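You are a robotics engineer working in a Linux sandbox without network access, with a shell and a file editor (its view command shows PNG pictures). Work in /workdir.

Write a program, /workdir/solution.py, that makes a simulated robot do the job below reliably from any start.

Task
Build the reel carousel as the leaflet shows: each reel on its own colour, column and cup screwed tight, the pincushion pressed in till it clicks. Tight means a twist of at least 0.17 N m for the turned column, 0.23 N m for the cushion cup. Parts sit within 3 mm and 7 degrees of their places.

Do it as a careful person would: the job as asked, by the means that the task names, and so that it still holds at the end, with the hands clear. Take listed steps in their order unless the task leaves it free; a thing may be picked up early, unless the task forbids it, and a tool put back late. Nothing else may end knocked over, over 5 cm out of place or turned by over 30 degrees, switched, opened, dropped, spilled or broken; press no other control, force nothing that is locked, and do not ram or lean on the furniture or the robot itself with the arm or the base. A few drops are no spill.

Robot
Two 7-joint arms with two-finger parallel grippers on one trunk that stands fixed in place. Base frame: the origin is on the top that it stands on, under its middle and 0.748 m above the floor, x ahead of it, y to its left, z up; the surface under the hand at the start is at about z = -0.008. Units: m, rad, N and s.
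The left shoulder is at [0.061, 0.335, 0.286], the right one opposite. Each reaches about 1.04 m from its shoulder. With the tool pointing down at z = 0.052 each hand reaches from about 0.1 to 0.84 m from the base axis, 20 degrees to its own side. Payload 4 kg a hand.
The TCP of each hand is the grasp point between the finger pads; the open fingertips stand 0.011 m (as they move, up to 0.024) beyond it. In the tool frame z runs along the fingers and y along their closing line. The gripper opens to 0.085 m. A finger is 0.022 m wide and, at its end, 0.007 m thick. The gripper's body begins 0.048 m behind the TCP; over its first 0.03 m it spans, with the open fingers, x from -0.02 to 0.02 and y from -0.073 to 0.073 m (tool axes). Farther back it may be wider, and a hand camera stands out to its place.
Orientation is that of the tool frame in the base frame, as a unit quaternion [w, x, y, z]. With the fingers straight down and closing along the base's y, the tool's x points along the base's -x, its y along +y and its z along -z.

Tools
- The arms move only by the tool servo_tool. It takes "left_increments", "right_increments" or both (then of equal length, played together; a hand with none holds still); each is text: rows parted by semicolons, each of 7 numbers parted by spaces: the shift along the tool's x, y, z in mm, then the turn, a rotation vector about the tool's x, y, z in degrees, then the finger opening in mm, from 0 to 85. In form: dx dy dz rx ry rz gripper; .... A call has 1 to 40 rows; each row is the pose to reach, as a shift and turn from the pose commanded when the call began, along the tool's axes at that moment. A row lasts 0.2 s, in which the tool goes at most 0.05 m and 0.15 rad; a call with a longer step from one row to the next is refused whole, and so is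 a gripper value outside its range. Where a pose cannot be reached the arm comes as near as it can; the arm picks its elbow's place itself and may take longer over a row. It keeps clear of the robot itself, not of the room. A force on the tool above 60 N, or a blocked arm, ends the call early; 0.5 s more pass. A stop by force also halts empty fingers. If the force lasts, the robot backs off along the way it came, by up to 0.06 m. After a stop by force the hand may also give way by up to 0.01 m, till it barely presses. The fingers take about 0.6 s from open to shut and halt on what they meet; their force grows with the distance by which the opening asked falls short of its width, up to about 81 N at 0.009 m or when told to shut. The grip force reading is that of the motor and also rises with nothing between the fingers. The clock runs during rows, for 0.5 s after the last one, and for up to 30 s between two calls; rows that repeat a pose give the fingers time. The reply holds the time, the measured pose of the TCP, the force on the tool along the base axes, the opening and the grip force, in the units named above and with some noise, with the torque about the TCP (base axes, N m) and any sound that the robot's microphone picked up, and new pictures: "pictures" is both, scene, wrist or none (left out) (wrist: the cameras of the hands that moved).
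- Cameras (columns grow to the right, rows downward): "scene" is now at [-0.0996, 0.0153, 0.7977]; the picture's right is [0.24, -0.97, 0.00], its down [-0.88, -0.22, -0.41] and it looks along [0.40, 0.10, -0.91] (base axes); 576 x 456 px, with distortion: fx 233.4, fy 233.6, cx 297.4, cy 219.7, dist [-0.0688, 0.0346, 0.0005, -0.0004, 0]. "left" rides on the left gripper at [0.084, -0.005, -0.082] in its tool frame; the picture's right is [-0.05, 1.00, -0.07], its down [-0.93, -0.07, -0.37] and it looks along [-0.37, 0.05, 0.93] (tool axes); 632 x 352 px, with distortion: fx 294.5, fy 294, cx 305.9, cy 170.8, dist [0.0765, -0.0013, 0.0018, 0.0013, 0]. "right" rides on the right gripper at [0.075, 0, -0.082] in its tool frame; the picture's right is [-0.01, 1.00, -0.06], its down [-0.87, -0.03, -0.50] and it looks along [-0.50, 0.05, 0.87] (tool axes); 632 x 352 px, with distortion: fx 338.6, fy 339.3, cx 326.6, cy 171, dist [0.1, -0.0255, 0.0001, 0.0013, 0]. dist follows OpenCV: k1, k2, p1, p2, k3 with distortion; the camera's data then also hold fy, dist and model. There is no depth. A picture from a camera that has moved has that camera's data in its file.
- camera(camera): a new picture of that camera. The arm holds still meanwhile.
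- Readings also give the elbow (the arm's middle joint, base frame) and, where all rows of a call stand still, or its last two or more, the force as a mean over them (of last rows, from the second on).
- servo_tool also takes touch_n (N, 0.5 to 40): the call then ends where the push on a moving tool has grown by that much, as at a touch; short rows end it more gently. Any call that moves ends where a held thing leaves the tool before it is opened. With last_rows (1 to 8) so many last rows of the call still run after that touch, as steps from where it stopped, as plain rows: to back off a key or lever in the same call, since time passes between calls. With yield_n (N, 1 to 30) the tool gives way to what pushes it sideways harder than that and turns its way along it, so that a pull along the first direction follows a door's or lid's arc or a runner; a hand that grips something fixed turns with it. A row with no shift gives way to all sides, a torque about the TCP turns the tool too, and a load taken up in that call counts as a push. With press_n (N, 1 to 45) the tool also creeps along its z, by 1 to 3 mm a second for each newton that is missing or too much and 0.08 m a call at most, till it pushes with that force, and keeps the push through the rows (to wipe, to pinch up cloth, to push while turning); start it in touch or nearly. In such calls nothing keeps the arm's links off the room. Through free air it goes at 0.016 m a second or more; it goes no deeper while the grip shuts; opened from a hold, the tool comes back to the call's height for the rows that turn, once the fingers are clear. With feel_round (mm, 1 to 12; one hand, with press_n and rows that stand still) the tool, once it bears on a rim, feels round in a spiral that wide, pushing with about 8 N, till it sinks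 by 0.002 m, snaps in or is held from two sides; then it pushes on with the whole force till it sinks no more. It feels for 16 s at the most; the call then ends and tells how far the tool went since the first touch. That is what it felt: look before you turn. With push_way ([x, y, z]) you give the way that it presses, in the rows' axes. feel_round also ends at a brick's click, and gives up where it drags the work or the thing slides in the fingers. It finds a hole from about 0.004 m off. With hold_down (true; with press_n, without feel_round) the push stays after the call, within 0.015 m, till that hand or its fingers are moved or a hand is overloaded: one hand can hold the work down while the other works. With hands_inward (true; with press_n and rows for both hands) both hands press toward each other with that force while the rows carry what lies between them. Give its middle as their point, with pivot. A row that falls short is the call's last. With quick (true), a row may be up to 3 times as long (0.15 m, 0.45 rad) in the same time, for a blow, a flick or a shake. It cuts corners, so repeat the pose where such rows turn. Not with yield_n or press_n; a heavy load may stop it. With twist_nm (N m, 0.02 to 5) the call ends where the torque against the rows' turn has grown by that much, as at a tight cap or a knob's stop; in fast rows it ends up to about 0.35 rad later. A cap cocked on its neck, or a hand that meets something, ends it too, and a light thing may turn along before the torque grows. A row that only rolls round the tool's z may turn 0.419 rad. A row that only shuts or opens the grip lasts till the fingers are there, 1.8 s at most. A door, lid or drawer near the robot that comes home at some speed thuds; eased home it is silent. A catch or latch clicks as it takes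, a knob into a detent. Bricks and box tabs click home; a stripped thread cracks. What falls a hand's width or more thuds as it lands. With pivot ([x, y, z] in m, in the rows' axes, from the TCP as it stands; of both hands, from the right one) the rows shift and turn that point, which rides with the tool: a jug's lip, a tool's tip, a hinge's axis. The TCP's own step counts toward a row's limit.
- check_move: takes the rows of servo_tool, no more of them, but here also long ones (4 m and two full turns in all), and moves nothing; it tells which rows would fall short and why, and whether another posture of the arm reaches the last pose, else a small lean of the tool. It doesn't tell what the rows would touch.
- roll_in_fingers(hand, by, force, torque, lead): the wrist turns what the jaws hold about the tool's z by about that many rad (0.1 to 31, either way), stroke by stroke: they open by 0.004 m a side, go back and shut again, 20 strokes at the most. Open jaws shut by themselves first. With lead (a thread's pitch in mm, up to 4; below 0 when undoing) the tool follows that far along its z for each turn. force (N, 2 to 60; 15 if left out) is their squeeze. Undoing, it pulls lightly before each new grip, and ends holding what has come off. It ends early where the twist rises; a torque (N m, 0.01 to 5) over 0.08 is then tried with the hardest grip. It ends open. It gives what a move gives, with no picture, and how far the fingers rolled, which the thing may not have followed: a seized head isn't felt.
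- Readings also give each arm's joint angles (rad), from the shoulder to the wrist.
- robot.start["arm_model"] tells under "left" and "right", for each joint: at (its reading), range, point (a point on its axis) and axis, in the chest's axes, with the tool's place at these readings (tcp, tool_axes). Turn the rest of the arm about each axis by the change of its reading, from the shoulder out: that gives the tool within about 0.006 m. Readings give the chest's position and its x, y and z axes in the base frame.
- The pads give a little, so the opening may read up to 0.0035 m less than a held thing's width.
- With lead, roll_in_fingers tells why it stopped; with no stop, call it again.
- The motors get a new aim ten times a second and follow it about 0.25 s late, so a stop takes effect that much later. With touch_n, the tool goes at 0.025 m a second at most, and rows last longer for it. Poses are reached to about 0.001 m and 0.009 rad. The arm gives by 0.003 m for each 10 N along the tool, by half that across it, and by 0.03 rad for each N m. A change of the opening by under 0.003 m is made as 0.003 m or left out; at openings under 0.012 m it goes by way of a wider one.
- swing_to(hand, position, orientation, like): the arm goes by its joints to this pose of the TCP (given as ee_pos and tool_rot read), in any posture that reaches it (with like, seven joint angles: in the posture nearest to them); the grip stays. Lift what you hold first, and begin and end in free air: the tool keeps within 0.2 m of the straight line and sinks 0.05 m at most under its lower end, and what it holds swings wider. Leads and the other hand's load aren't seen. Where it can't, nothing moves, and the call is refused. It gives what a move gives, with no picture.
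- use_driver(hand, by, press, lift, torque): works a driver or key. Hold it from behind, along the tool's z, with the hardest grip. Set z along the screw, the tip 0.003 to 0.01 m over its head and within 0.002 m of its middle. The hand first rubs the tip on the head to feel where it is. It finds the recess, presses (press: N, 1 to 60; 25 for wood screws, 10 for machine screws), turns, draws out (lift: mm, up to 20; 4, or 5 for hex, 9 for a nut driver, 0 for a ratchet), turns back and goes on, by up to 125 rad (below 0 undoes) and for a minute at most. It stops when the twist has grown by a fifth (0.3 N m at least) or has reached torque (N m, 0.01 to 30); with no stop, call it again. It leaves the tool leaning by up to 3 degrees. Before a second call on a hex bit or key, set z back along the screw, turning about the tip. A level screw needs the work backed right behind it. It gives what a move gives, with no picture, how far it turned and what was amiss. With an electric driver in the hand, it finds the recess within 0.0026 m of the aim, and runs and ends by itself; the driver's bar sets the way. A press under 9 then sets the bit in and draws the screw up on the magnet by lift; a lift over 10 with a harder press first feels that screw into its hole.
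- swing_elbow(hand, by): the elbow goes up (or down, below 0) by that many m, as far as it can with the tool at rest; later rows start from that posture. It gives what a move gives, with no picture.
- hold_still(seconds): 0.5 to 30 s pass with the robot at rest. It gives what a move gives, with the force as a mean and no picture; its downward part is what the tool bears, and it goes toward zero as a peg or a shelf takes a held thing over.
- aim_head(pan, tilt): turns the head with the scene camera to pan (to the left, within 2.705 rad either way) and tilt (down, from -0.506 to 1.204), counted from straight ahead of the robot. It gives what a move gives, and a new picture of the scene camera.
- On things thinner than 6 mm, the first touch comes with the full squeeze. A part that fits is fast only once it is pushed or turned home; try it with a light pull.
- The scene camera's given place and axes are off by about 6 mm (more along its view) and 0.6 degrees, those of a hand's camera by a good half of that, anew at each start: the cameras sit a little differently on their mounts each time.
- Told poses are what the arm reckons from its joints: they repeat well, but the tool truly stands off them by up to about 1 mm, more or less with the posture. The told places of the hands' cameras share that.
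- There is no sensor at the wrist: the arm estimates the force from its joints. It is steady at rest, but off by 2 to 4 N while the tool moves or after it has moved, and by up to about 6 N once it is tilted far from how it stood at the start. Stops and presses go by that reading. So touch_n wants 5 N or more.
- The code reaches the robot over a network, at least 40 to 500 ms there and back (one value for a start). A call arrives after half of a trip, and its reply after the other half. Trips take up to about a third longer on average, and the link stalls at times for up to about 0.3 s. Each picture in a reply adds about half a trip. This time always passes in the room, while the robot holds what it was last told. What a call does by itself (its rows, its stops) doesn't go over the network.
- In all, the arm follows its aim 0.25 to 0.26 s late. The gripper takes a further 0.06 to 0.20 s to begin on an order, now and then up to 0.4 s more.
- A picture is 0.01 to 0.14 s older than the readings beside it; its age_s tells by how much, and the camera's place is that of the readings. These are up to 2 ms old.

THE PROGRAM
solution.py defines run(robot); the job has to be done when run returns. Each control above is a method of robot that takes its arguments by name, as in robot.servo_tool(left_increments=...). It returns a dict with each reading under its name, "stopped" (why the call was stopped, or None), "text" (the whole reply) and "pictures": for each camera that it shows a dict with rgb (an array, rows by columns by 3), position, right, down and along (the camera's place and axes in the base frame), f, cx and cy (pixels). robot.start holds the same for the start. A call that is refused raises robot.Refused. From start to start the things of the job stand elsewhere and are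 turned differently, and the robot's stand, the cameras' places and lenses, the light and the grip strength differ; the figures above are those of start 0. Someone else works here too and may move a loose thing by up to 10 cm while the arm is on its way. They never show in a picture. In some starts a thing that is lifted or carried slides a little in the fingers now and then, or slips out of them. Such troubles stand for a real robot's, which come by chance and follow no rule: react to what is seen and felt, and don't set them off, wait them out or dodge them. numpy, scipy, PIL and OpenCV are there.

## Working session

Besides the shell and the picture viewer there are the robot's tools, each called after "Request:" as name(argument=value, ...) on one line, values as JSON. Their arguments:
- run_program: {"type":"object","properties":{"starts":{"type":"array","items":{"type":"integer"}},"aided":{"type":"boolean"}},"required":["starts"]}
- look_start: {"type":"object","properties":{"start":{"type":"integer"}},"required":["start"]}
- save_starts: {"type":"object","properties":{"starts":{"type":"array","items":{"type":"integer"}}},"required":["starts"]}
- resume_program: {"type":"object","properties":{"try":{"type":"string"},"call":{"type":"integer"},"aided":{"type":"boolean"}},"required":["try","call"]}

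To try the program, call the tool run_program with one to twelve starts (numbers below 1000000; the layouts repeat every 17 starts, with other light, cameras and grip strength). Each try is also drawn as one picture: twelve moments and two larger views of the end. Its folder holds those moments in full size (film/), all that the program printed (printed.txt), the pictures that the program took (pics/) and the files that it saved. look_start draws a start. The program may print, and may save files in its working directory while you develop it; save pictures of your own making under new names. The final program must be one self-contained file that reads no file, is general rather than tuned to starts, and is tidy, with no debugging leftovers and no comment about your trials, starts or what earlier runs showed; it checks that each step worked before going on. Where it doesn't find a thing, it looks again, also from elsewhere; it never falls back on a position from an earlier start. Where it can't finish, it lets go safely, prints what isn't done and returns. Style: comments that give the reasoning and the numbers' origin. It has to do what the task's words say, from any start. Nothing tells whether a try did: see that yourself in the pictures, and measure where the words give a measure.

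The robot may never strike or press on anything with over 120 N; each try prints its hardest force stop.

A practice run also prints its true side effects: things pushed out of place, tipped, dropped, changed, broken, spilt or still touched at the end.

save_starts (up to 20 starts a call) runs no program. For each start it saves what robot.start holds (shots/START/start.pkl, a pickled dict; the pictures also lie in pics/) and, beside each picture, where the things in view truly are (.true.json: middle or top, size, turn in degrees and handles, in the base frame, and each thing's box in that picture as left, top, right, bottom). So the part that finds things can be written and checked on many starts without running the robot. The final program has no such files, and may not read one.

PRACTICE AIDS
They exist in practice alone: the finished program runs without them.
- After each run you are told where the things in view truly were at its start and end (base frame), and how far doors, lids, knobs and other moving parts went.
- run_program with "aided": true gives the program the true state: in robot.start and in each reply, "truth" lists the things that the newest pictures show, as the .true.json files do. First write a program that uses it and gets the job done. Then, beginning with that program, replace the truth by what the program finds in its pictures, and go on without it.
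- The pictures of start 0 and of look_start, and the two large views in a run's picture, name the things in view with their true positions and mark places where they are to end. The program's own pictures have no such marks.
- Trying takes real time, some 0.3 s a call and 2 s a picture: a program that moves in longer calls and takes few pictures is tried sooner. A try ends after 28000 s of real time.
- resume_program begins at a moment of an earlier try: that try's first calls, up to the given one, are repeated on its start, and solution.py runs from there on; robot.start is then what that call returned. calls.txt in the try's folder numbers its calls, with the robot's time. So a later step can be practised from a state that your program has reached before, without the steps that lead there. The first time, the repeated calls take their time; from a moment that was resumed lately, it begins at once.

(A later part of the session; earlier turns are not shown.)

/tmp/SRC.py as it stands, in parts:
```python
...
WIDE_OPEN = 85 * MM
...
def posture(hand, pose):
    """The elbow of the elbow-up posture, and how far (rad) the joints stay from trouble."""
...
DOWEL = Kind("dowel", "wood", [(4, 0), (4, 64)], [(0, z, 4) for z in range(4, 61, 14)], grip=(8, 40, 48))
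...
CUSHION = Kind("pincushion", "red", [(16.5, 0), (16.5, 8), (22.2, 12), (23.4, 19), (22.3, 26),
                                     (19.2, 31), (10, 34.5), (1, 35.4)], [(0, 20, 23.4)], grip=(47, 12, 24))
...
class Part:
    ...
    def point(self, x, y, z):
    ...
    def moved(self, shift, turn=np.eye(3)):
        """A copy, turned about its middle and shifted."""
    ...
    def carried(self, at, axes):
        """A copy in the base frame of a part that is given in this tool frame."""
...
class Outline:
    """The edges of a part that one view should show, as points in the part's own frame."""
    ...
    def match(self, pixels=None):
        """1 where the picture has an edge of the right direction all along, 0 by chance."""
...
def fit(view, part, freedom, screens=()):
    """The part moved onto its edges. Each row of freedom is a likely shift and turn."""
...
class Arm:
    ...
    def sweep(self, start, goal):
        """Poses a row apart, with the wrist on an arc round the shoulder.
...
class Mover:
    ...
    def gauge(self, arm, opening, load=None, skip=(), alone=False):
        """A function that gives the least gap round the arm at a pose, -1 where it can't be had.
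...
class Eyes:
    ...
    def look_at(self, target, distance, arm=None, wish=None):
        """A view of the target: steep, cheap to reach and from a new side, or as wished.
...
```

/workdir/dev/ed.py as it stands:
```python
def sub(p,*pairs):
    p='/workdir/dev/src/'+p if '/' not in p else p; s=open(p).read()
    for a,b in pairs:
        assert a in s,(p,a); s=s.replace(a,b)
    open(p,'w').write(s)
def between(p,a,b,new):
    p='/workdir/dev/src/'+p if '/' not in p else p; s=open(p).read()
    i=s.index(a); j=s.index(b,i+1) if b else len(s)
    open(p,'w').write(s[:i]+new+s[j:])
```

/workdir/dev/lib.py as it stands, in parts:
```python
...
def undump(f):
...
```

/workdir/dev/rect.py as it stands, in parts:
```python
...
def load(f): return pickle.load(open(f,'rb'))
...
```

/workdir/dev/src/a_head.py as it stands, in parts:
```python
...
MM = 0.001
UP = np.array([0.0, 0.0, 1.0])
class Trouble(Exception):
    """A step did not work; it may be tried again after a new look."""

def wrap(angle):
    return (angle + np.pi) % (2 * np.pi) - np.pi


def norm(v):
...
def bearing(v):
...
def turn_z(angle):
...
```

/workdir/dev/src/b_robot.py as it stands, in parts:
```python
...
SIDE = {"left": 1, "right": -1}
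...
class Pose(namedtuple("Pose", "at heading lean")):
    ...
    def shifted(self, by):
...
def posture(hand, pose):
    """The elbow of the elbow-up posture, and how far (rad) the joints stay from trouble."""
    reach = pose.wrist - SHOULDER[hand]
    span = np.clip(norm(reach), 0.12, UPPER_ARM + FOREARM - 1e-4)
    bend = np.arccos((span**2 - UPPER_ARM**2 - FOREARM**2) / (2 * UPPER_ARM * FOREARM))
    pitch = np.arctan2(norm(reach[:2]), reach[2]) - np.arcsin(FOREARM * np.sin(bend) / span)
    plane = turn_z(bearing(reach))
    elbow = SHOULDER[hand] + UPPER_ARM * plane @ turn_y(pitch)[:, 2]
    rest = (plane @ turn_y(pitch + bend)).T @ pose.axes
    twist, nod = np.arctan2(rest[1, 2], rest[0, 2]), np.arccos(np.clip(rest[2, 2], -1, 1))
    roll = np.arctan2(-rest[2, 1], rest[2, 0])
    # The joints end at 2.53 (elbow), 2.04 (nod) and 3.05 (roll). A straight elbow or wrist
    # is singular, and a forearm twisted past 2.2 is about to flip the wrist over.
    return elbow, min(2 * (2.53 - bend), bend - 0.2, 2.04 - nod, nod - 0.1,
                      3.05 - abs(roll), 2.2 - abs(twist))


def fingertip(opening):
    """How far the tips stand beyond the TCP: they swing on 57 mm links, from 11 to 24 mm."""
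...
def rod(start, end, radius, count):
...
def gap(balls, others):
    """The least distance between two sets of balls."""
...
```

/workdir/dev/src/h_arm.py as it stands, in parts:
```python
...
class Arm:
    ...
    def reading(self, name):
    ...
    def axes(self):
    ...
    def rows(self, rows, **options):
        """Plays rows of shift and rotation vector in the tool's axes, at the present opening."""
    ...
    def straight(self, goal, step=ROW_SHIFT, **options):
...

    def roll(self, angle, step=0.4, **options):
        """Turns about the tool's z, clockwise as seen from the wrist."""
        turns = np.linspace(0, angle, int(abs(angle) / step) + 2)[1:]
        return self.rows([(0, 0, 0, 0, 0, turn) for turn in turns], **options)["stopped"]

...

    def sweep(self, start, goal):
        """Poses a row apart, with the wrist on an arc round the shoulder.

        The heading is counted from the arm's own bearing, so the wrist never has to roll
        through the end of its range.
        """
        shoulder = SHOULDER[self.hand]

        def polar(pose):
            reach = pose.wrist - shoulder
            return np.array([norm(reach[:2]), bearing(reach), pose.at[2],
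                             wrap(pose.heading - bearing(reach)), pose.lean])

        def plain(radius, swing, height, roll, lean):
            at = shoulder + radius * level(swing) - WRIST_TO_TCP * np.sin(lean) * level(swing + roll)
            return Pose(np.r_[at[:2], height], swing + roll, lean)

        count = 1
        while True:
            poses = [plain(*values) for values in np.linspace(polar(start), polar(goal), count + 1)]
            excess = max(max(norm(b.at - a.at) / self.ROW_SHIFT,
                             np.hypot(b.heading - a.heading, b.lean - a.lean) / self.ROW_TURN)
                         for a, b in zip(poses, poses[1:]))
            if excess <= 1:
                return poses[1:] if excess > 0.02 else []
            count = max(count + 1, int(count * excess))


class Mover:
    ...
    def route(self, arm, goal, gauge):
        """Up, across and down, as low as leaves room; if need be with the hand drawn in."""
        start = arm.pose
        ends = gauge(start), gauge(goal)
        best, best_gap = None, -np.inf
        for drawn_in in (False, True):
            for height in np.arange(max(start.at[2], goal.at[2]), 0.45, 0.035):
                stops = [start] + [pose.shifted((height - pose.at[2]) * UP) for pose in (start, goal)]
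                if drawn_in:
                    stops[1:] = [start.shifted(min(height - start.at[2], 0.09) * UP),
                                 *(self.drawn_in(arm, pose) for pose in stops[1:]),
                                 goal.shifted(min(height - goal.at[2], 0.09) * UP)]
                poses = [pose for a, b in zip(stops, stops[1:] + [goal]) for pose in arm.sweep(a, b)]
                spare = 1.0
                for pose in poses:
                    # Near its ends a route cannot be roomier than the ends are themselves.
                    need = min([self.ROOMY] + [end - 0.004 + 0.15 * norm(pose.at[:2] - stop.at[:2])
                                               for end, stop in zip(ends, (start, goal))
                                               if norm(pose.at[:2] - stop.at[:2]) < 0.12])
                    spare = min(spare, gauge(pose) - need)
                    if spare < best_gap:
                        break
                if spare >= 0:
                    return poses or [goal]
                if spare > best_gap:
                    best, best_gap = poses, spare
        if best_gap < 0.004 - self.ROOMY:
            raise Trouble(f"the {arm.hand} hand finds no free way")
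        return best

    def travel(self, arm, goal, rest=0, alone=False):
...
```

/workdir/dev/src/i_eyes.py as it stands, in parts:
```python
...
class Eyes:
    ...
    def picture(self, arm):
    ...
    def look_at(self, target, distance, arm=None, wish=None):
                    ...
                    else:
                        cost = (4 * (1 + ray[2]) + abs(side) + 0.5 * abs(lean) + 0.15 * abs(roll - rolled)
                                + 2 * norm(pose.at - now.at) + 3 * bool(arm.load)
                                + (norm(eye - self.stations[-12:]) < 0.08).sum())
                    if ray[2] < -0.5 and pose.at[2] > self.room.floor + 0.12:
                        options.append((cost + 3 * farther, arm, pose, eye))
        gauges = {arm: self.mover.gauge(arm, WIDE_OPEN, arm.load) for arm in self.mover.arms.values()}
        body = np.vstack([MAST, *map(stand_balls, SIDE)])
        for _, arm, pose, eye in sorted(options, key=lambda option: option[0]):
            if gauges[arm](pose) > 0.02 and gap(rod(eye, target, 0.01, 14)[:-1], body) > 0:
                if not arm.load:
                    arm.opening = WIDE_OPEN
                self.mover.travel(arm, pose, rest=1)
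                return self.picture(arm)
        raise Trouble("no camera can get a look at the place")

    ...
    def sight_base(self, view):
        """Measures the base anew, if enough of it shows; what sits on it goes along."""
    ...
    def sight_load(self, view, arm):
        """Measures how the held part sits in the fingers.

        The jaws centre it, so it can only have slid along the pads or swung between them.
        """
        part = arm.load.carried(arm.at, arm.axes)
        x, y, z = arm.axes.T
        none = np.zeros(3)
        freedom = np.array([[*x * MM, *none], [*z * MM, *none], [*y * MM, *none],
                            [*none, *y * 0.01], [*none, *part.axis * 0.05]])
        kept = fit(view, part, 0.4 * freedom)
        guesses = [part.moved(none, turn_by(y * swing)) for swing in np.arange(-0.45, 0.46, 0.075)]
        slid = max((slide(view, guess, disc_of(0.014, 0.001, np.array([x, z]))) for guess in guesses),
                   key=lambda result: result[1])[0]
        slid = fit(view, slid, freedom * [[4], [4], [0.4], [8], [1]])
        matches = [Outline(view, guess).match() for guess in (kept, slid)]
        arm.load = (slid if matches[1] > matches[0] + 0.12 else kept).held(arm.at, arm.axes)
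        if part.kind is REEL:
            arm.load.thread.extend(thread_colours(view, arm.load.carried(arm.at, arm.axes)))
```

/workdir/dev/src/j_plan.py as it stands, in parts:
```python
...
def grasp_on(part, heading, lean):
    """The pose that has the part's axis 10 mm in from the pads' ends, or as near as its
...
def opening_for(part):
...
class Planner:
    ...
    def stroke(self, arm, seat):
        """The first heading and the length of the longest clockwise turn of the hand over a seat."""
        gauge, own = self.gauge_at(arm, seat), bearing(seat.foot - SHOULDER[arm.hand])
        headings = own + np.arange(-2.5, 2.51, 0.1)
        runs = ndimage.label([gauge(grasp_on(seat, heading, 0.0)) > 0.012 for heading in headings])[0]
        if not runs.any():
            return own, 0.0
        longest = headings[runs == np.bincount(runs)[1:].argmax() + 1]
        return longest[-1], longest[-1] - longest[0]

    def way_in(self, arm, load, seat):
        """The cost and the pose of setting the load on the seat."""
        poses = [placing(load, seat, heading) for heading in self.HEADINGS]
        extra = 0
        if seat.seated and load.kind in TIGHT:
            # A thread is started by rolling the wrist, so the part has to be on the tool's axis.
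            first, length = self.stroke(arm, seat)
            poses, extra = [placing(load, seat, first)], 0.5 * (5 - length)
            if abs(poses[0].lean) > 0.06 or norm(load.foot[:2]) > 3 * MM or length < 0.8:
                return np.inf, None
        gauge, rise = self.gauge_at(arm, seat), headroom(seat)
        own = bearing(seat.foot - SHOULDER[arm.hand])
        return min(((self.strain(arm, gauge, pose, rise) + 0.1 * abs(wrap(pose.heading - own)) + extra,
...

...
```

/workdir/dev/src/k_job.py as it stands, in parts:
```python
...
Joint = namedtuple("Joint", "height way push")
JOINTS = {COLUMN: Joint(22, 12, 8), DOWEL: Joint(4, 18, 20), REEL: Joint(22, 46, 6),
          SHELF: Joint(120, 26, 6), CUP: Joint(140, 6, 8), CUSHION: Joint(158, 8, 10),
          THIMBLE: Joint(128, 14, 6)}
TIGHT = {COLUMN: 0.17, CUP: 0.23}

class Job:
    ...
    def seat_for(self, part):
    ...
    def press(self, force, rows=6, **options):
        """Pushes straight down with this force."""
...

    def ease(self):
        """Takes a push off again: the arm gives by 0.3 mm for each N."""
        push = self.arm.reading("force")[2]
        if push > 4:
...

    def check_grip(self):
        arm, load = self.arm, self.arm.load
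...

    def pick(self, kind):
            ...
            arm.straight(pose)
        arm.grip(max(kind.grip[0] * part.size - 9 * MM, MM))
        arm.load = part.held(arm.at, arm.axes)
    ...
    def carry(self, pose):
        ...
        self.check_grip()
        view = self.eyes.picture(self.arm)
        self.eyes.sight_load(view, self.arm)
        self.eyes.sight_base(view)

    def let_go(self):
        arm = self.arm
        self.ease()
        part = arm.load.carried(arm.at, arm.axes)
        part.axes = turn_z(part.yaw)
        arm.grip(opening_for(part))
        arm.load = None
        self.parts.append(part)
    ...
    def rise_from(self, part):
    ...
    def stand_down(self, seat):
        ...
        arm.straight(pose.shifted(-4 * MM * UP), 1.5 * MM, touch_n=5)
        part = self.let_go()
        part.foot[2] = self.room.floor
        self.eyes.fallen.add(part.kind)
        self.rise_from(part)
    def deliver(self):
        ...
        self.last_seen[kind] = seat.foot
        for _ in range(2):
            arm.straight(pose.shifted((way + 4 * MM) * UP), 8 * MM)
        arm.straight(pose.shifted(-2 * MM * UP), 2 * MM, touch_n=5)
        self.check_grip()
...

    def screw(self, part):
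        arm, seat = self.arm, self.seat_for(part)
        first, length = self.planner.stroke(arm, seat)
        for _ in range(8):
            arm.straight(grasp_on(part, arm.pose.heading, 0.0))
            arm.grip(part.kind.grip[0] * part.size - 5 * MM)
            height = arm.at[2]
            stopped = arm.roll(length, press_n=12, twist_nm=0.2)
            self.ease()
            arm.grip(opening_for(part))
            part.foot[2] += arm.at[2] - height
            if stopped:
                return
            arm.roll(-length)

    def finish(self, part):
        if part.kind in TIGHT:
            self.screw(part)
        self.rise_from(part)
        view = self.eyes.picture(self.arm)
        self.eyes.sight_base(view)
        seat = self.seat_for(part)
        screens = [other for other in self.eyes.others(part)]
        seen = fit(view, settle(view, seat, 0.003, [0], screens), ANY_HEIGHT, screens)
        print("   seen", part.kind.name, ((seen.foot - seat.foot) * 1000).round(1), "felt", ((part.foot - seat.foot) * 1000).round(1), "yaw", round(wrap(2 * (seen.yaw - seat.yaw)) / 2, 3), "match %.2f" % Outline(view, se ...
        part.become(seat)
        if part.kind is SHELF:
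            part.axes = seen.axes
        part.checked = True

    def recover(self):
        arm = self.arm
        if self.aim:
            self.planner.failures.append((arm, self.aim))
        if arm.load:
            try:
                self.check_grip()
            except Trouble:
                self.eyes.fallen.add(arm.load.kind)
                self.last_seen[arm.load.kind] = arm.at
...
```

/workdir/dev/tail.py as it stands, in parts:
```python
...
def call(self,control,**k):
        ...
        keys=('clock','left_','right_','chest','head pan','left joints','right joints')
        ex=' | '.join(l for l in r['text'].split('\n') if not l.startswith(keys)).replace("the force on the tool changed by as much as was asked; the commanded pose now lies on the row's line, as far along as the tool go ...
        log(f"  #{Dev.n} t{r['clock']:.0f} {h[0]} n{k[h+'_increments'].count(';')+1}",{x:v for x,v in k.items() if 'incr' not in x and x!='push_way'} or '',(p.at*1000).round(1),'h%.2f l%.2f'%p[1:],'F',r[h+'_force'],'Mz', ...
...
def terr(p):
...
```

```bash
cd /workdir/dev && grep -B12 -A3 TROUBLE ../runs/012_start8/log.txt | cut -c1-200 | head -40; cat > t6.py <<'E'
from lib import *
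j=undump('../runs/012_start8/e0023.gz'); m=j.mover; a=m.arms['right']
print(a.pose,posture('right',a.pose),j.parts[0].foot,j.room.walls, m.arms['left'].pose)
def trav(arm,goal,rest=0,alone=False):
    g=m.gauge(arm,WIDE_OPEN); print('goal',goal,g(goal),g(arm.pose))
    for p in arm.sweep(arm.pose,goal): print(p.at,'%.2f %.2f'%p[1:],'%.3f'%g(p),'%.2f'%posture(arm.hand,p)[1])
    raise Trouble
m.travel=trav
for d,*w in [(0.27, 2, 0, 0.4), (0.26, 1, -0.7, -0.4), (0.36, 0, 0.35, 0.4),(0.26, -1, -0.7, 0.4), (0.27, -2, 0, -0.4)][2:3]:
    try: j.eyes.look_at(j.parts[0].middle,d,a,w)
    except Trouble: pass
E
python3 t6.py
```

```text
  #12 picture left
  #13 t45 l n19  [265.7 256.4 208.5] h-1.78 l-0.70 F [-0.9, 0.8, 1.9] Mz 0.2 w85.1/85 g0 e0.11 
  #14 picture left
  #15 t48 l n12  [211.1 141.  175.1] h-2.78 l0.00 F [-0.3, -0.2, -0.2] Mz 0.04 w85.1/85 g0 e0.03 
  #16 picture left
  #17 t57 l n36  [137.6 619.5 359.1] h1.31 l0.00 F [-0.6, 0.7, 0.4] Mz 0.05 w85.1/85 g0 e0.07 
  #18 swing_elbow {'hand': 'left', 'by': 0.01}
  #19 t67 r n40  [245.7  51.8 160.1] h-3.06 l-0.00 F [0.3, 1.1, 1.4] Mz 0.06 w85.1/85 g0 e0.17 
  #20 swing_elbow {'hand': 'right', 'by': 0.0456785241001989}
  #21 picture right
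  #22 t74 r n13  [209.1  22.3 115.8] h2.24 l-0.70 F [-0.7, 1.9, 1.8] Mz 0.01 w85.1/85 g0 e0.11 
  #23 picture right
!! TROUBLE #23 in get_ready: the right hand finds no free way
Traceback (most recent call last):
  File "solution.py", line 1784, in run
    if 'experiment' in globals(): experiment(Job(robot))
Pose(at=array([0.21, 0.02, 0.12]), heading=np.float64(2.238379274352625), lean=np.float64(-0.6986978344813704)) (array([ 0.24, -0.2 ,  0.64]), np.float64(0.45175660372869464)) [ 0.23  0.16 -0.01] [(array([0.03, 1.  ], dtype=float32), np.float32(0.7666396)), (array([-0.03, -1.  ], dtype=float32), np.float32(1.2205174)), (array([ 1.  , -0.03], dtype=float32), np.float32(0.7268684))] Pose(at=array([0.14, 0.62, 0.36]), heading=np.float64(1.309805274071267), lean=np.float64(0.00036810010660794757))
goal Pose(at=array([-0.01,  0.17,  0.28]), heading=np.float64(2.2323077899074244), lean=np.float64(0.34999999999999987)) 0.02728612949799139 0.06598722995233161
[0.22 0.04 0.13] 2.24 -0.62 0.065 0.66
[0.22 0.06 0.14] 2.24 -0.54 0.060 0.64
[0.22 0.09 0.15] 2.24 -0.46 0.069 0.65
[0.22 0.11 0.17] 2.24 -0.38 0.083 0.68
[0.21 0.12 0.18] 2.24 -0.30 0.103 0.74
[0.2  0.14 0.19] 2.24 -0.21 0.088 0.82
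[0.18 0.15 0.2 ] 2.24 -0.13 0.059 0.91
[0.16 0.17 0.22] 2.23 -0.05 0.032 0.92
[0.14 0.17 0.23] 2.23 0.03 0.009 0.79
[0.11 0.18 0.24] 2.23 0.11 -0.008 0.67
[0.07 0.18 0.25] 2.23 0.19 -0.020 0.53
[0.04 0.18 0.27] 2.23 0.27 -0.010 0.39
[-0.01  0.17  0.28] 2.23 0.35 0.027 0.24
```

```bash
cd /workdir/dev && cat > /tmp/e.py <<'E'
import sys; sys.path.insert(0,'/workdir/dev')
from ed import *
sub('a_head.py',('''def wrap(angle):''','''class NoWay(Trouble):
    """No free route leads to a pose; nothing has moved."""


def wrap(angle):'''))
sub('h_arm.py',('raise Trouble(f"the {arm.hand} hand finds no free way")','raise NoWay(f"the {arm.hand} hand finds no free way")'))
between('h_arm.py','    def roll(','    def sweep(','''    def roll(self, angle, lead=0.0, step=0.4, rest=0, **options):
        """Turns about the tool's z, clockwise as seen from the wrist, sinking by lead a turn."""
        turns = np.r_[np.linspace(0, angle, int(abs(angle) / step) + 2)[1:], [angle] * rest]
        return self.rows([(0, 0, lead * turn / (2 * np.pi), 0, 0, turn) for turn in turns],
                         **options)["stopped"]

    def grip(self, opening, rise=0.0, rest=0):
        self.opening = float(np.clip(opening, 0, WIDE_OPEN))
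        self.rows([(*rise * UP @ self.axes, 0, 0, 0)] * (1 + rest))

''')
sub('b_robot.py',('''    # is singular, and a forearm twisted past 2.2 is about to flip the wrist over.
''','''    # is singular, and a forearm twisted past 2.2 is about to flip the wrist over. Inward,
    # the arm may swing no farther than to the mast.
'''),('2.2 - abs(twist))','2.2 - abs(twist), 1.75 + SIDE[hand] * bearing(reach))'))
sub('i_eyes.py',('''        for _, arm, pose, eye in sorted(options, key=lambda option: option[0]):
            if gauges[arm](pose) > 0.02 and gap(rod(eye, target, 0.01, 14)[:-1], body) > 0:
                if not arm.load:
                    arm.opening = WIDE_OPEN
                self.mover.travel(arm, pose, rest=1)
                return self.picture(arm)
''','''        barred = []
        for _, arm, pose, eye in sorted(options, key=lambda option: option[0]):
            if len(barred) > 5 or any(norm(eye - other) < 0.08 for other in barred):
                continue
            if gauges[arm](pose) > 0.02 and gap(rod(eye, target, 0.01, 14)[:-1], body) > 0:
                if not arm.load:
                    arm.opening = WIDE_OPEN
                try:
                    self.mover.travel(arm, pose, rest=1)
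                    return self.picture(arm)
                except NoWay:
                    barred.append(eye)
'''),('kept = fit(view, part, 0.4 * freedom)','kept = fit(view, part, freedom[[0, 2, 4]] * [[0.1], [0.03], [1]])'))
sub('j_plan.py',('np.arange(-2.5, 2.51, 0.1)','np.arange(-2.4, 2.41, 0.1)'),
('''        return longest[-1], longest[-1] - longest[0]
''','''        # Toward the ends of the wrist's range the arm swings its elbow out.
        longest = np.sort(longest[np.argsort(abs(longest - own))[:36]])
        return longest[-1], longest[-1] - longest[0]
'''),('0.5 * (5 - length)','0.7 * (3.5 - length)'))
between('k_job.py','    def ease(','    def check_grip(','''    def release(self, part, rest=0):
        """Opens the fingers and takes the push off: the arm gives by 0.3 mm for each N."""
        self.arm.grip(opening_for(part), max(self.arm.reading("force")[2] - 2, 0) * 0.3 * MM, rest)

''')
sub('k_job.py',('''        self.ease()
        part = arm.load.carried(arm.at, arm.axes)
        part.axes = turn_z(part.yaw)
        arm.grip(opening_for(part))
''','''        part = arm.load.carried(arm.at, arm.axes)
        part.axes = turn_z(part.yaw)
        self.release(part)
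'''),('arm.grip(max(kind.grip[0] * part.size - 9 * MM, MM))','arm.grip(0)'),
('''        for _ in range(2):
            arm.straight(pose.shifted((way + 4 * MM) * UP), 8 * MM)
''','''        for height in (9 * MM, 4 * MM):
            arm.straight(pose.shifted((way + height) * UP), 8 * MM)
'''),('''        part = self.let_go()
        part.seated = True
''','''        if kind in TIGHT:
            arm.roll(self.planner.stroke(arm, seat)[1], PITCH)
        part = self.let_go()
        part.seated = True
'''),('TIGHT = {','PITCH = 1.25 * MM\nTIGHT = {'))
between('k_job.py','    def screw(','        view = self.eyes.picture(self.arm)\n        self.eyes.sight_base(view)\n        seat','''    def screw(self, part):
        arm, seat = self.arm, self.seat_for(part)
        first, length = self.planner.stroke(arm, seat)
        for _ in range(int(45 / length)):
            arm.roll(-wrap(first - length / 2 - arm.pose.heading) - length / 2)
            arm.straight(grasp_on(part, first, 0.0))
            arm.grip(0)
            self.press(12, 4)
            if arm.roll(length - 0.2, PITCH, twist_nm=0.25):
                self.press(12, 4)
            arm.roll(0.2, step=0.05, rest=3)
            twist = arm.reading("moment")[2]
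            self.release(part, rest=3)
            twist -= arm.reading("moment")[2]
            part.foot[2] = max(seat.foot[2], part.foot[2] - PITCH * length / (2 * np.pi))
            print("   twist %.2f" % twist)
            if twist > TIGHT[part.kind] + 0.07:
                return

    def push_home(self, part):
        arm = self.arm
        arm.grip(0)
        pose = arm.pose
        top = part.point(0, 0, part.kind.height)
        pose = pose._replace(at=top - fingertip(0) * pose.axes[:, 2])
        arm.straight(pose.shifted(10 * MM * UP))
        arm.straight(pose.shifted(-5 * MM * UP), 3 * MM, touch_n=6)
        self.press(40, 8)
        print("   pushed", (arm.at - pose.at) * 1000)
        arm.straight(pose.shifted(25 * MM * UP))
        arm.grip(opening_for(part) + 0.02)

    def finish(self, part):
        if part.kind in TIGHT:
            self.screw(part)
        self.rise_from(part)
        if part.kind in (DOWEL, CUSHION):
            self.push_home(part)
''')
sub('k_job.py',('DOWEL: Joint(4, 18, 20)','DOWEL: Joint(4, 18, 12)'),('"match %.2f" % Outline(view, seen, screens).match())','"match %.2f" % Outline(view, seen, screens).match(), terr(seat))'))
sub('/workdir/dev/tail.py',('.replace("the force on','.replace("the commanded pose is now the measured one","").replace("the force on'))
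E
python3 /tmp/e.py; cd ..; dev/mk.sh runs/012_start9/s0069.gz
```

```text
(no output)
```

Request:
resume_program(try="012_start9", call=69, aided=true)

```text
start 9: the program ran to its end; ended at 1061 s after 481 calls; force stops 0; side effects: none; picture: runs/016_start9/film.png
truly, at the start (base frame, m): carousel base middle [0.314, 0.18, 0.015], turned -81.0 degrees; red cotton reel middle [0.448, 0.082, 0.019], turned 31.0 degrees; blue cotton reel middle [0.268, -0.212, 0.019], turned 91.0 degrees; green cotton reel middle [0.451, 0.209, 0.019], turned 64.0 degrees; white cotton reel middle [0.453, -0.215, 0.019], turned -61.0 degrees; purple cotton reel middle [0.137, -0.05, 0.019], turned 153.0 degrees; black cotton reel middle [0.153, -0.102, 0.019], turned 104.0 degrees; thimble shelf middle [0.474, 0.371, 0.009], turned -125.0 degrees; steel thimble middle [0.415, -0.026, 0.01], turned -120.0 degrees; steel thimble middle [0.31, -0.028, 0.01], turned 178.0 degrees; turned column middle [0.353, 0.594, 0.015], turned -52.0 degrees; cushion cup middle [0.473, -0.015, 0.011], turned 100.0 degrees; red pincushion middle [0.5, -0.267, 0.016], turned 108.0 degrees; dowel holder middle [0.316, 0.406, 0.01], turned -96.0 degrees; mill roof middle [0.264, -0.286, 0.031], turned -123.0 degrees; leaflet middle [0.651, 0.109, 0.131], turned -95.0 degrees
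truly, at the end (base frame, m): carousel base middle [0.32, 0.182, 0.015], turned -84.0 degrees; reel dowel middle [0.378, 0.156, 0.035], turned -156.0 degrees; red cotton reel middle [0.349, 0.255, 0.035], turned -74.0 degrees; reel dowel middle [0.327, 0.119, 0.035], turned 131.0 degrees; blue cotton reel middle [0.377, 0.156, 0.04], turned 12.0 degrees; green cotton reel middle [0.268, 0.144, 0.04], turned 13.0 degrees; white cotton reel middle [0.373, 0.219, 0.04], turned 69.0 degrees; reel dowel middle [0.285, 0.234, 0.024], turned 112.0 degrees; purple cotton reel middle [0.26, 0.175, 0.035], turned -83.0 degrees; reel dowel middle [0.409, 0.295, 0.003], turned -148.0 degrees; black cotton reel middle [0.327, 0.118, 0.04], turned 99.0 degrees; thimble shelf middle [0.32, 0.182, 0.122], turned 96.0 degrees; steel thimble middle [0.317, 0.222, 0.131], turned -121.0 degrees; steel thimble middle [0.324, 0.141, 0.131], turned -152.0 degrees; turned column middle [0.32, 0.182, 0.08], turned 155.0 degrees; cushion cup middle [0.32, 0.182, 0.143], turned -49.0 degrees
```

```bash
cd /workdir; grep -v '^  #' runs/016_start9/log.txt | cut -c1-200 | head -150
```

```text
== finish #69 t178 column[314. 180.  80.]
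   twist 0.06
   twist -0.11
   twist 0.10
   twist -0.16
   twist 0.02
   twist 0.05
   twist 0.29
  base [ 1.4  0.7 -0.1] dyaw0.031 yaw40.7 share0.86 m0.96  err[ 0.5 -0.1 -0.6] tilt0 carousel
   seen column [ 0.5  0.6 -0.9] felt [ 0.3 -0.1  0. ] yaw 0.001 match 0.56  err[ 0.5 -0.1 -1.2] tilt0 turned
== pick #121 t282 dowel
  grasp dowel[309. 309.  35.] left h5.50 l0.20 cpu0.3
  confirm [-0.1 -0.3  0. ] m0.79  err[ 2.5 -1.2  0.3] tilt0 reel
== deliver #128 t295
  load d [-8.2  0.3 12.8] foot [ 1.5  0.3 76.5] tilt0.008 share0.43 m0.56  err[ -8.3   1.4 -10.8] tilt0 reel cpu0.0
  base [-0.   0.2  0.1] dyaw0.000 yaw40.7 share0.60 m0.95  err[ 0.5  0.2 -0.5] tilt0 carousel
== deliver #130 t297
  load d [ 0.  0. -0.] foot [ 1.6  0.3 76.5] tilt0.000 share0.42 m0.57  err[ -8.1   1.5 -11.4] tilt0 reel cpu0.0
  base [ 0.1 -0.  -0.1] dyaw-0.000 yaw40.7 share0.60 m0.95  err[ 0.5  0.1 -0.7] tilt0 carousel
== finish #137 t307 dowel[364. 222.  39.]
   pushed [ 6.88 -3.01 11.45]
  base [-0.   0.1 -0.1] dyaw0.001 yaw40.7 share0.78 m0.95  err[ 0.5  0.3 -0.8] tilt0 carousel
   seen dowel [-3.   0.4 -4.6] felt [ 0.3 -0.7  6.6] yaw 0.0 match -0.09  err[-43.4 -70.4  29.5] tilt90 reel
== pick #145 t318 dowel
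  grasp dowel[312. 347.  35.] left h0.79 l0.20 cpu0.2
  confirm [0.3 3.5 0. ] m0.74  err[2.6 1.8 0.3] tilt0 reel
== deliver #151 t328
  load d [-5.6  0.1  8. ] foot [ 4.6  0.1 71.7] tilt0.053 share0.45 m0.76  err[-2.9  5.4 -6.8] tilt0 reel cpu0.0
  base [-0.9 -0.4 -0.1] dyaw-0.004 yaw40.5 share0.40 m0.97  err[-0.4 -0.2 -0.9] tilt0 carousel
== deliver #153 t332
  load d [-0.  0.  0.] foot [ 4.6  0.2 71.7] tilt-0.000 share0.40 m0.72  err[-4.9 -2.3 -6.4] tilt3 reel cpu0.0
  base [0.6 0.6 0.2] dyaw0.004 yaw40.8 share0.68 m0.95  err[ 0.3  0.5 -0.6] tilt0 carousel
== finish #160 t344 dowel[304. 244.  43.]
   pushed [  1.57   0.49 -49.24]
  base [0.2 0.1 0.1] dyaw0.000 yaw40.8 share0.76 m0.92  err[ 0.5  0.6 -0.5] tilt0 carousel
   seen dowel [-3.8 -0.8 -4.7] felt [ 0.9 -0.2 10.7] yaw 0.0 match 0.37  err[28.6 12.8  8.8] tilt90 reel
== pick #168 t355 dowel
  grasp dowel[316. 386.  35.] left h0.79 l0.20 cpu0.2
  confirm [-0.   3.3  0. ] m0.74  err[2.2 1.8 0.3] tilt0 reel
== deliver #175 t365
  load d [-10.6  -0.4  -9.6] foot [-1.1 -0.4 54.7] tilt-0.082 share0.21 m0.29  err[-3.3  1.6 10.9] tilt1 reel cpu0.0
  base [-0.7 -0.7 -0.4] dyaw-0.001 yaw40.7 share0.33 m0.96  err[-0.2 -0.1 -0.9] tilt0 carousel
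== deliver #177 t369
  load d [ 0.  0. -0.] foot [-1.1 -0.4 54.7] tilt0.000 share0.22 m0.09  err[-3.4  2.4 10.5] tilt4 reel cpu0.0
  base [ 0.1 -0.1  0. ] dyaw-0.000 yaw40.7 share0.38 m0.96  err[-0.1 -0.1 -0.9] tilt0 carousel
== finish #185 t392 dowel[252. 204.  33.]
   pushed [ 1.87 -1.38  1.56]
  base [ 0.5 -0.2  0.2] dyaw0.001 yaw40.8 share0.36 m0.94  err[ 0.5 -0.3 -0.7] tilt0 carousel
   seen dowel [ 0.6 -0.   1.2] felt [-3.6  2.7  1.1] yaw -0.0 match 0.55  err[ 0.6 -0.4 -2.4] tilt0 reel
== pick #193 t402 dowel
  grasp dowel[320. 424.  35.] left h5.50 l0.20 cpu0.2
  confirm [-0.1  0.6  0. ] m0.78  err[ 1.9 -0.6  0.3] tilt0 reel
== deliver #199 t412
  load d [-0.  0.  0.] foot [ 9.7  0.  63.4] tilt0.000 share0.42 m0.71  err[ 0.  -1.5  0.6] tilt0 reel cpu0.0
  base [-0.5 -0.4 -0.5] dyaw-0.001 yaw40.7 share0.59 m0.97  err[ 0.  -0.7 -1.1] tilt0 carousel
== finish #206 t424 dowel[267. 138.  35.]
   pushed [ 1.25 -3.03 -1.04]
  base [0.2 0.2 0.2] dyaw-0.001 yaw40.7 share0.75 m0.92  err[ 0.2 -0.5 -1. ] tilt0 carousel
   seen dowel [ 0.2 -2.2  3.1] felt [ 0.4 -0.4  3.3] yaw -0.001 match 0.54  err[ 0.1  0.1 -2.7] tilt1 reel
== pick #214 t435 dowel
  grasp dowel[324. 462.  35.] left h4.71 l-0.20 cpu0.2
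  confirm [-1.5  0.6  0. ] m0.84  err[ 0.3 -1.4  0.3] tilt0 reel
== deliver #220 t446
  load d [-1.8 -0.3  1.8] foot [-12.3  -0.3  65.4] tilt-0.118 share0.26 m0.53  err[ 2.3  2.4 -2.2] tilt0 reel cpu0.0
  base [0.7 0.5 0. ] dyaw-0.001 yaw40.7 share0.59 m0.90  err[ 0.9 -0.1 -0.9] tilt0 carousel
== deliver #223 t455
  load d [ 0.  0. -0.] foot [-12.3  -0.3  65.4] tilt-0.000 share0.26 m0.67  err[ 2.6  2.4 -1.5] tilt7 reel cpu0.0
  base [ 0.1 -0.1 -0.1] dyaw-0.000 yaw40.6 share0.66 m0.94  err[ 1.  -0.2 -1. ] tilt0 carousel
== finish #230 t466 dowel[328. 119.  39.]
   pushed [ 0.65 -3.72 -4.53]
  base [-0.  0.  0.] dyaw0.000 yaw40.6 share0.71 m0.94  err[ 1.  -0.2 -1. ] tilt0 carousel
   seen dowel [0.7 0.4 3.3] felt [-0.2  0.1  7.2] yaw -0.001 match 0.68  err[ 0.7 -0.5 -2.7] tilt0 reel
== pick #238 t476 dowel
  grasp dowel[328. 500.  35.] left h0.79 l-0.00 cpu0.2
  confirm [-0.6  3.4  0. ] m0.82  err[2.  1.6 0.3] tilt0 reel
== deliver #244 t488
  load d [-0. -0.  0.] foot [ 0.4 -0.  62.7] tilt-0.000 share0.33 m0.57  err[ 1.  -1.8  0.4] tilt0 reel cpu0.0
  base [ 0.  -0.4  0.2] dyaw0.000 yaw40.7 share0.51 m0.92  err[ 1.  -0.7 -0.8] tilt0 carousel
== finish #251 t500 dowel[377. 159.  35.]
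   pushed [ 3.37 -1.48 -0.8 ]
  base [-0.1  0.3  0.4] dyaw0.001 yaw40.7 share0.54 m0.91  err[ 0.9 -0.3 -0.4] tilt0 carousel
   seen dowel [ 0.3 -0.1  1.5] felt [ 0.9 -0.5  2.7] yaw -0.0 match 0.61  err[-0.3 -0.3 -2.2] tilt0 reel
== pick #259 t511 reel
  grasp reel[451. 208.  19.] left h5.50 l0.20 cpu0.4
  confirm [ 2.  -0.2  0. ] m0.73  err[ 1.6 -0.7 -0. ] tilt0 green
== deliver #265 t521
  load d [-2.7  0.3 -6.4] foot [ 2.4  0.3 34.5] tilt-0.216 share0.23 m0.89  err[ 3.3 -2.5  5.6] tilt0 green cpu0.1
  base [-0.8 -0.1 -0.3] dyaw0.000 yaw40.7 share0.38 m0.92  err[ 0.1 -0.5 -0.8] tilt0 carousel
== deliver #267 t524
  load d [ 2.3 -0.4  7.4] foot [ 4.6 -0.1 41.9] tilt0.221 share0.57 m0.80  err[-0.4 -0.6 -0.5] tilt13 green cpu0.1
  base [ 0.1 -0.1  0.3] dyaw0.000 yaw40.7 share0.50 m0.89  err[ 0.2 -0.6 -0.5] tilt0 carousel
== deliver #269 t531
  load d [ 0.2  0.  -0. ] foot [ 4.8 -0.1 41.9] tilt-0.000 share0.57 m0.70  err[ 0.7 -0.6 -1.1] tilt1 green cpu0.1
  base [ 0.   0.1 -0.7] dyaw-0.000 yaw40.7 share0.58 m0.96  err[ 0.2 -0.5 -1.2] tilt0 carousel
== finish #276 t547 reel[267. 139.  39.]
  base [-0.3 -0.1  0.1] dyaw-0.000 yaw40.7 share0.69 m0.91  err[-0.  -0.5 -1.1] tilt0 carousel
   seen reel [-0.2  0.3  0.4] felt [ 0.1  0.3 -0.3] yaw -0.004 match 0.80  err[-0.1 -0.9 -1.1] tilt0 green
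== pick #278 t549 reel
  grasp reel[448.  82.  19.] left h4.71 l-0.00 cpu0.4
  confirm [ 1.1 -1.1  0. ] m0.79  err[ 0.9 -1.5 -0. ] tilt0 red
== deliver #284 t560
  load d [-4.6 -0.1  2.9] foot [-4.8 -0.1 42.4] tilt-0.113 share0.58 m0.82  err[-1.2  0.7 -3. ] tilt0 red cpu0.1
  base [0.9 0.3 0.4] dyaw0.000 yaw40.7 share0.53 m0.88  err[ 0.8 -0.2 -0.7] tilt0 carousel
== deliver #286 t563
  load d [ 4.4  0.4 -3. ] foot [-0.4  0.3 39.4] tilt0.057 share0.53 m0.82  err[-1.5 -1.8  0.2] tilt6 red cpu0.1
  base [-0.8 -0.   0. ] dyaw0.000 yaw40.7 share0.61 m0.89  err[ 0.  -0.3 -0.7] tilt0 carousel
== finish #293 t578 reel[304. 243.  47.]
  base [ 0.2  0.4 -0.1] dyaw0.000 yaw40.7 share0.56 m0.89  err[ 0.2  0.1 -0.8] tilt0 carousel
   seen reel [ 2.4 -1.5 -3.6] felt [1.  0.3 7.8] yaw -0.0 match 0.10  err[-33.5 -12.6   4.1] tilt90 red
== pick #295 t580 reel
  grasp reel[137. -50.  19.] left h5.50 l0.20 cpu0.3
  confirm [ 1.1 -1.   0. ] m0.75  err[ 1.1 -1.2 -0. ] tilt0 purple
== deliver #301 t593
  load d [-3.8  0.2 -3. ] foot [ 1.3  0.2 37.7] tilt-0.134 share0.25 m0.77  err[ 1.1 -1.3  3.1] tilt1 purple cpu0.0
  base [ 0.2 -0.7 -0.2] dyaw0.001 yaw40.8 share0.28 m0.80  err[ 0.4 -0.6 -1. ] tilt0 carousel
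== deliver #303 t596
  load d [-5.1 -0.3  9.5] foot [-3.8 -0.1 47.2] tilt-0.004 share0.56 m0.69  err[-3.6  3.5 -4.9] tilt8 purple cpu0.1
  base [ 0.2 -0.   0.1] dyaw-0.001 yaw40.7 share0.52 m0.91  err[ 0.6 -0.6 -0.9] tilt0 carousel
== deliver #305 t599
  load d [-0.2  0.   0. ] foot [-4.  -0.1 47.2] tilt0.000 share0.49 m0.67  err[-3.3  3.4 -4.9] tilt8 purple cpu0.1
  base [-0.2  0.1  0.2] dyaw0.001 yaw40.7 share0.47 m0.85  err[ 0.4 -0.5 -0.7] tilt0 carousel
== finish #313 t627 reel[257. 201.  80.]
  base [0.  0.2 0.1] dyaw0.000 yaw40.7 share0.47 m0.73  err[ 0.4 -0.4 -0.7] tilt0 carousel
   seen reel [ 2.5  3.8 -0.8] felt [ 1.7  0.  40.4] yaw 0.001 match -0.05  err[-0.4 34.5  4.3] tilt90 purple
== pick #315 t629 reel
  grasp reel[ 152. -102.   19.] left h5.50 l0.20 cpu0.3
  confirm [ 0.9 -1.   0. ] m0.74  err[ 0.4 -1.5 -0. ] tilt0 black
== deliver #321 t641
  load d [-0.8  0.3  0.5] foot [ 4.3  0.3 41.2] tilt-0.078 share0.49 m0.77  err[ 1.2 -1.8 -0.7] tilt0 black cpu0.0
  base [-0.2 -0.2 -0.4] dyaw-0.001 yaw40.7 share0.57 m0.88  err[ 0.2 -0.5 -1. ] tilt0 carousel
== deliver #323 t644
  load d [-0. -0.  0.] foot [ 4.2  0.3 41.2] tilt0.000 share0.53 m0.70  err[ 1.8 -1.8 -0.2] tilt5 black cpu0.1
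  base [ 0.6 -0.1  0.1] dyaw-0.000 yaw40.7 share0.55 m0.89  err[ 0.8 -0.6 -0.9] tilt0 carousel
== finish #330 t658 reel[328. 117.  41.]
  base [-0.2  0.1 -0. ] dyaw0.000 yaw40.7 share0.57 m0.81  err[ 0.6 -0.5 -1. ] tilt0 carousel
   seen reel [ 1.9 -1.8  1.4] felt [ 0.4 -0.8  1.6] yaw -0.003 match 0.85  err[-0.6  0.2 -1. ] tilt0 black
== pick #332 t660 reel
  grasp reel[ 267. -212.   19.] left h0.79 l0.40 cpu0.3
  confirm [2.6 0.4 0. ] m0.77  err[ 1.3  0.2 -0. ] tilt0 blue
== deliver #338 t671
  load d [-5.1  0.4 -4.4] foot [ 5.9  0.4 36.2] tilt-0.286 share0.28 m0.83  err[ 3.4 -1.7  4.7] tilt0 blue cpu0.1
  base [0.1 0.2 0. ] dyaw0.000 yaw40.7 share0.53 m0.83  err[ 0.7 -0.3 -0.9] tilt0 carousel
== deliver #340 t674
  load d [ 4.5 -0.2  5.3] foot [10.4  0.2 41.5] tilt0.285 share0.60 m0.71  err[ 1.  -0.7 -0.3] tilt16 blue cpu0.1
  base [ 0.2 -0.1  0.3] dyaw-0.000 yaw40.7 share0.48 m0.81  err[ 0.9 -0.4 -0.6] tilt0 carousel
== deliver #342 t677
  load d [ 0.1 -0.   0. ] foot [10.6  0.2 41.5] tilt0.000 share0.30 m0.74  err[ 0.2 -0.3 -1. ] tilt0 blue cpu0.1
  base [-0.3  0.  -0.2] dyaw0.001 yaw40.7 share0.53 m0.83  err[ 0.6 -0.4 -0.8] tilt0 carousel
== finish #349 t691 reel[374. 160.  39.]
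  base [ 0.1  0.  -0.4] dyaw-0.000 yaw40.7 share0.53 m0.78  err[ 0.7 -0.3 -1.2] tilt0 carousel
```

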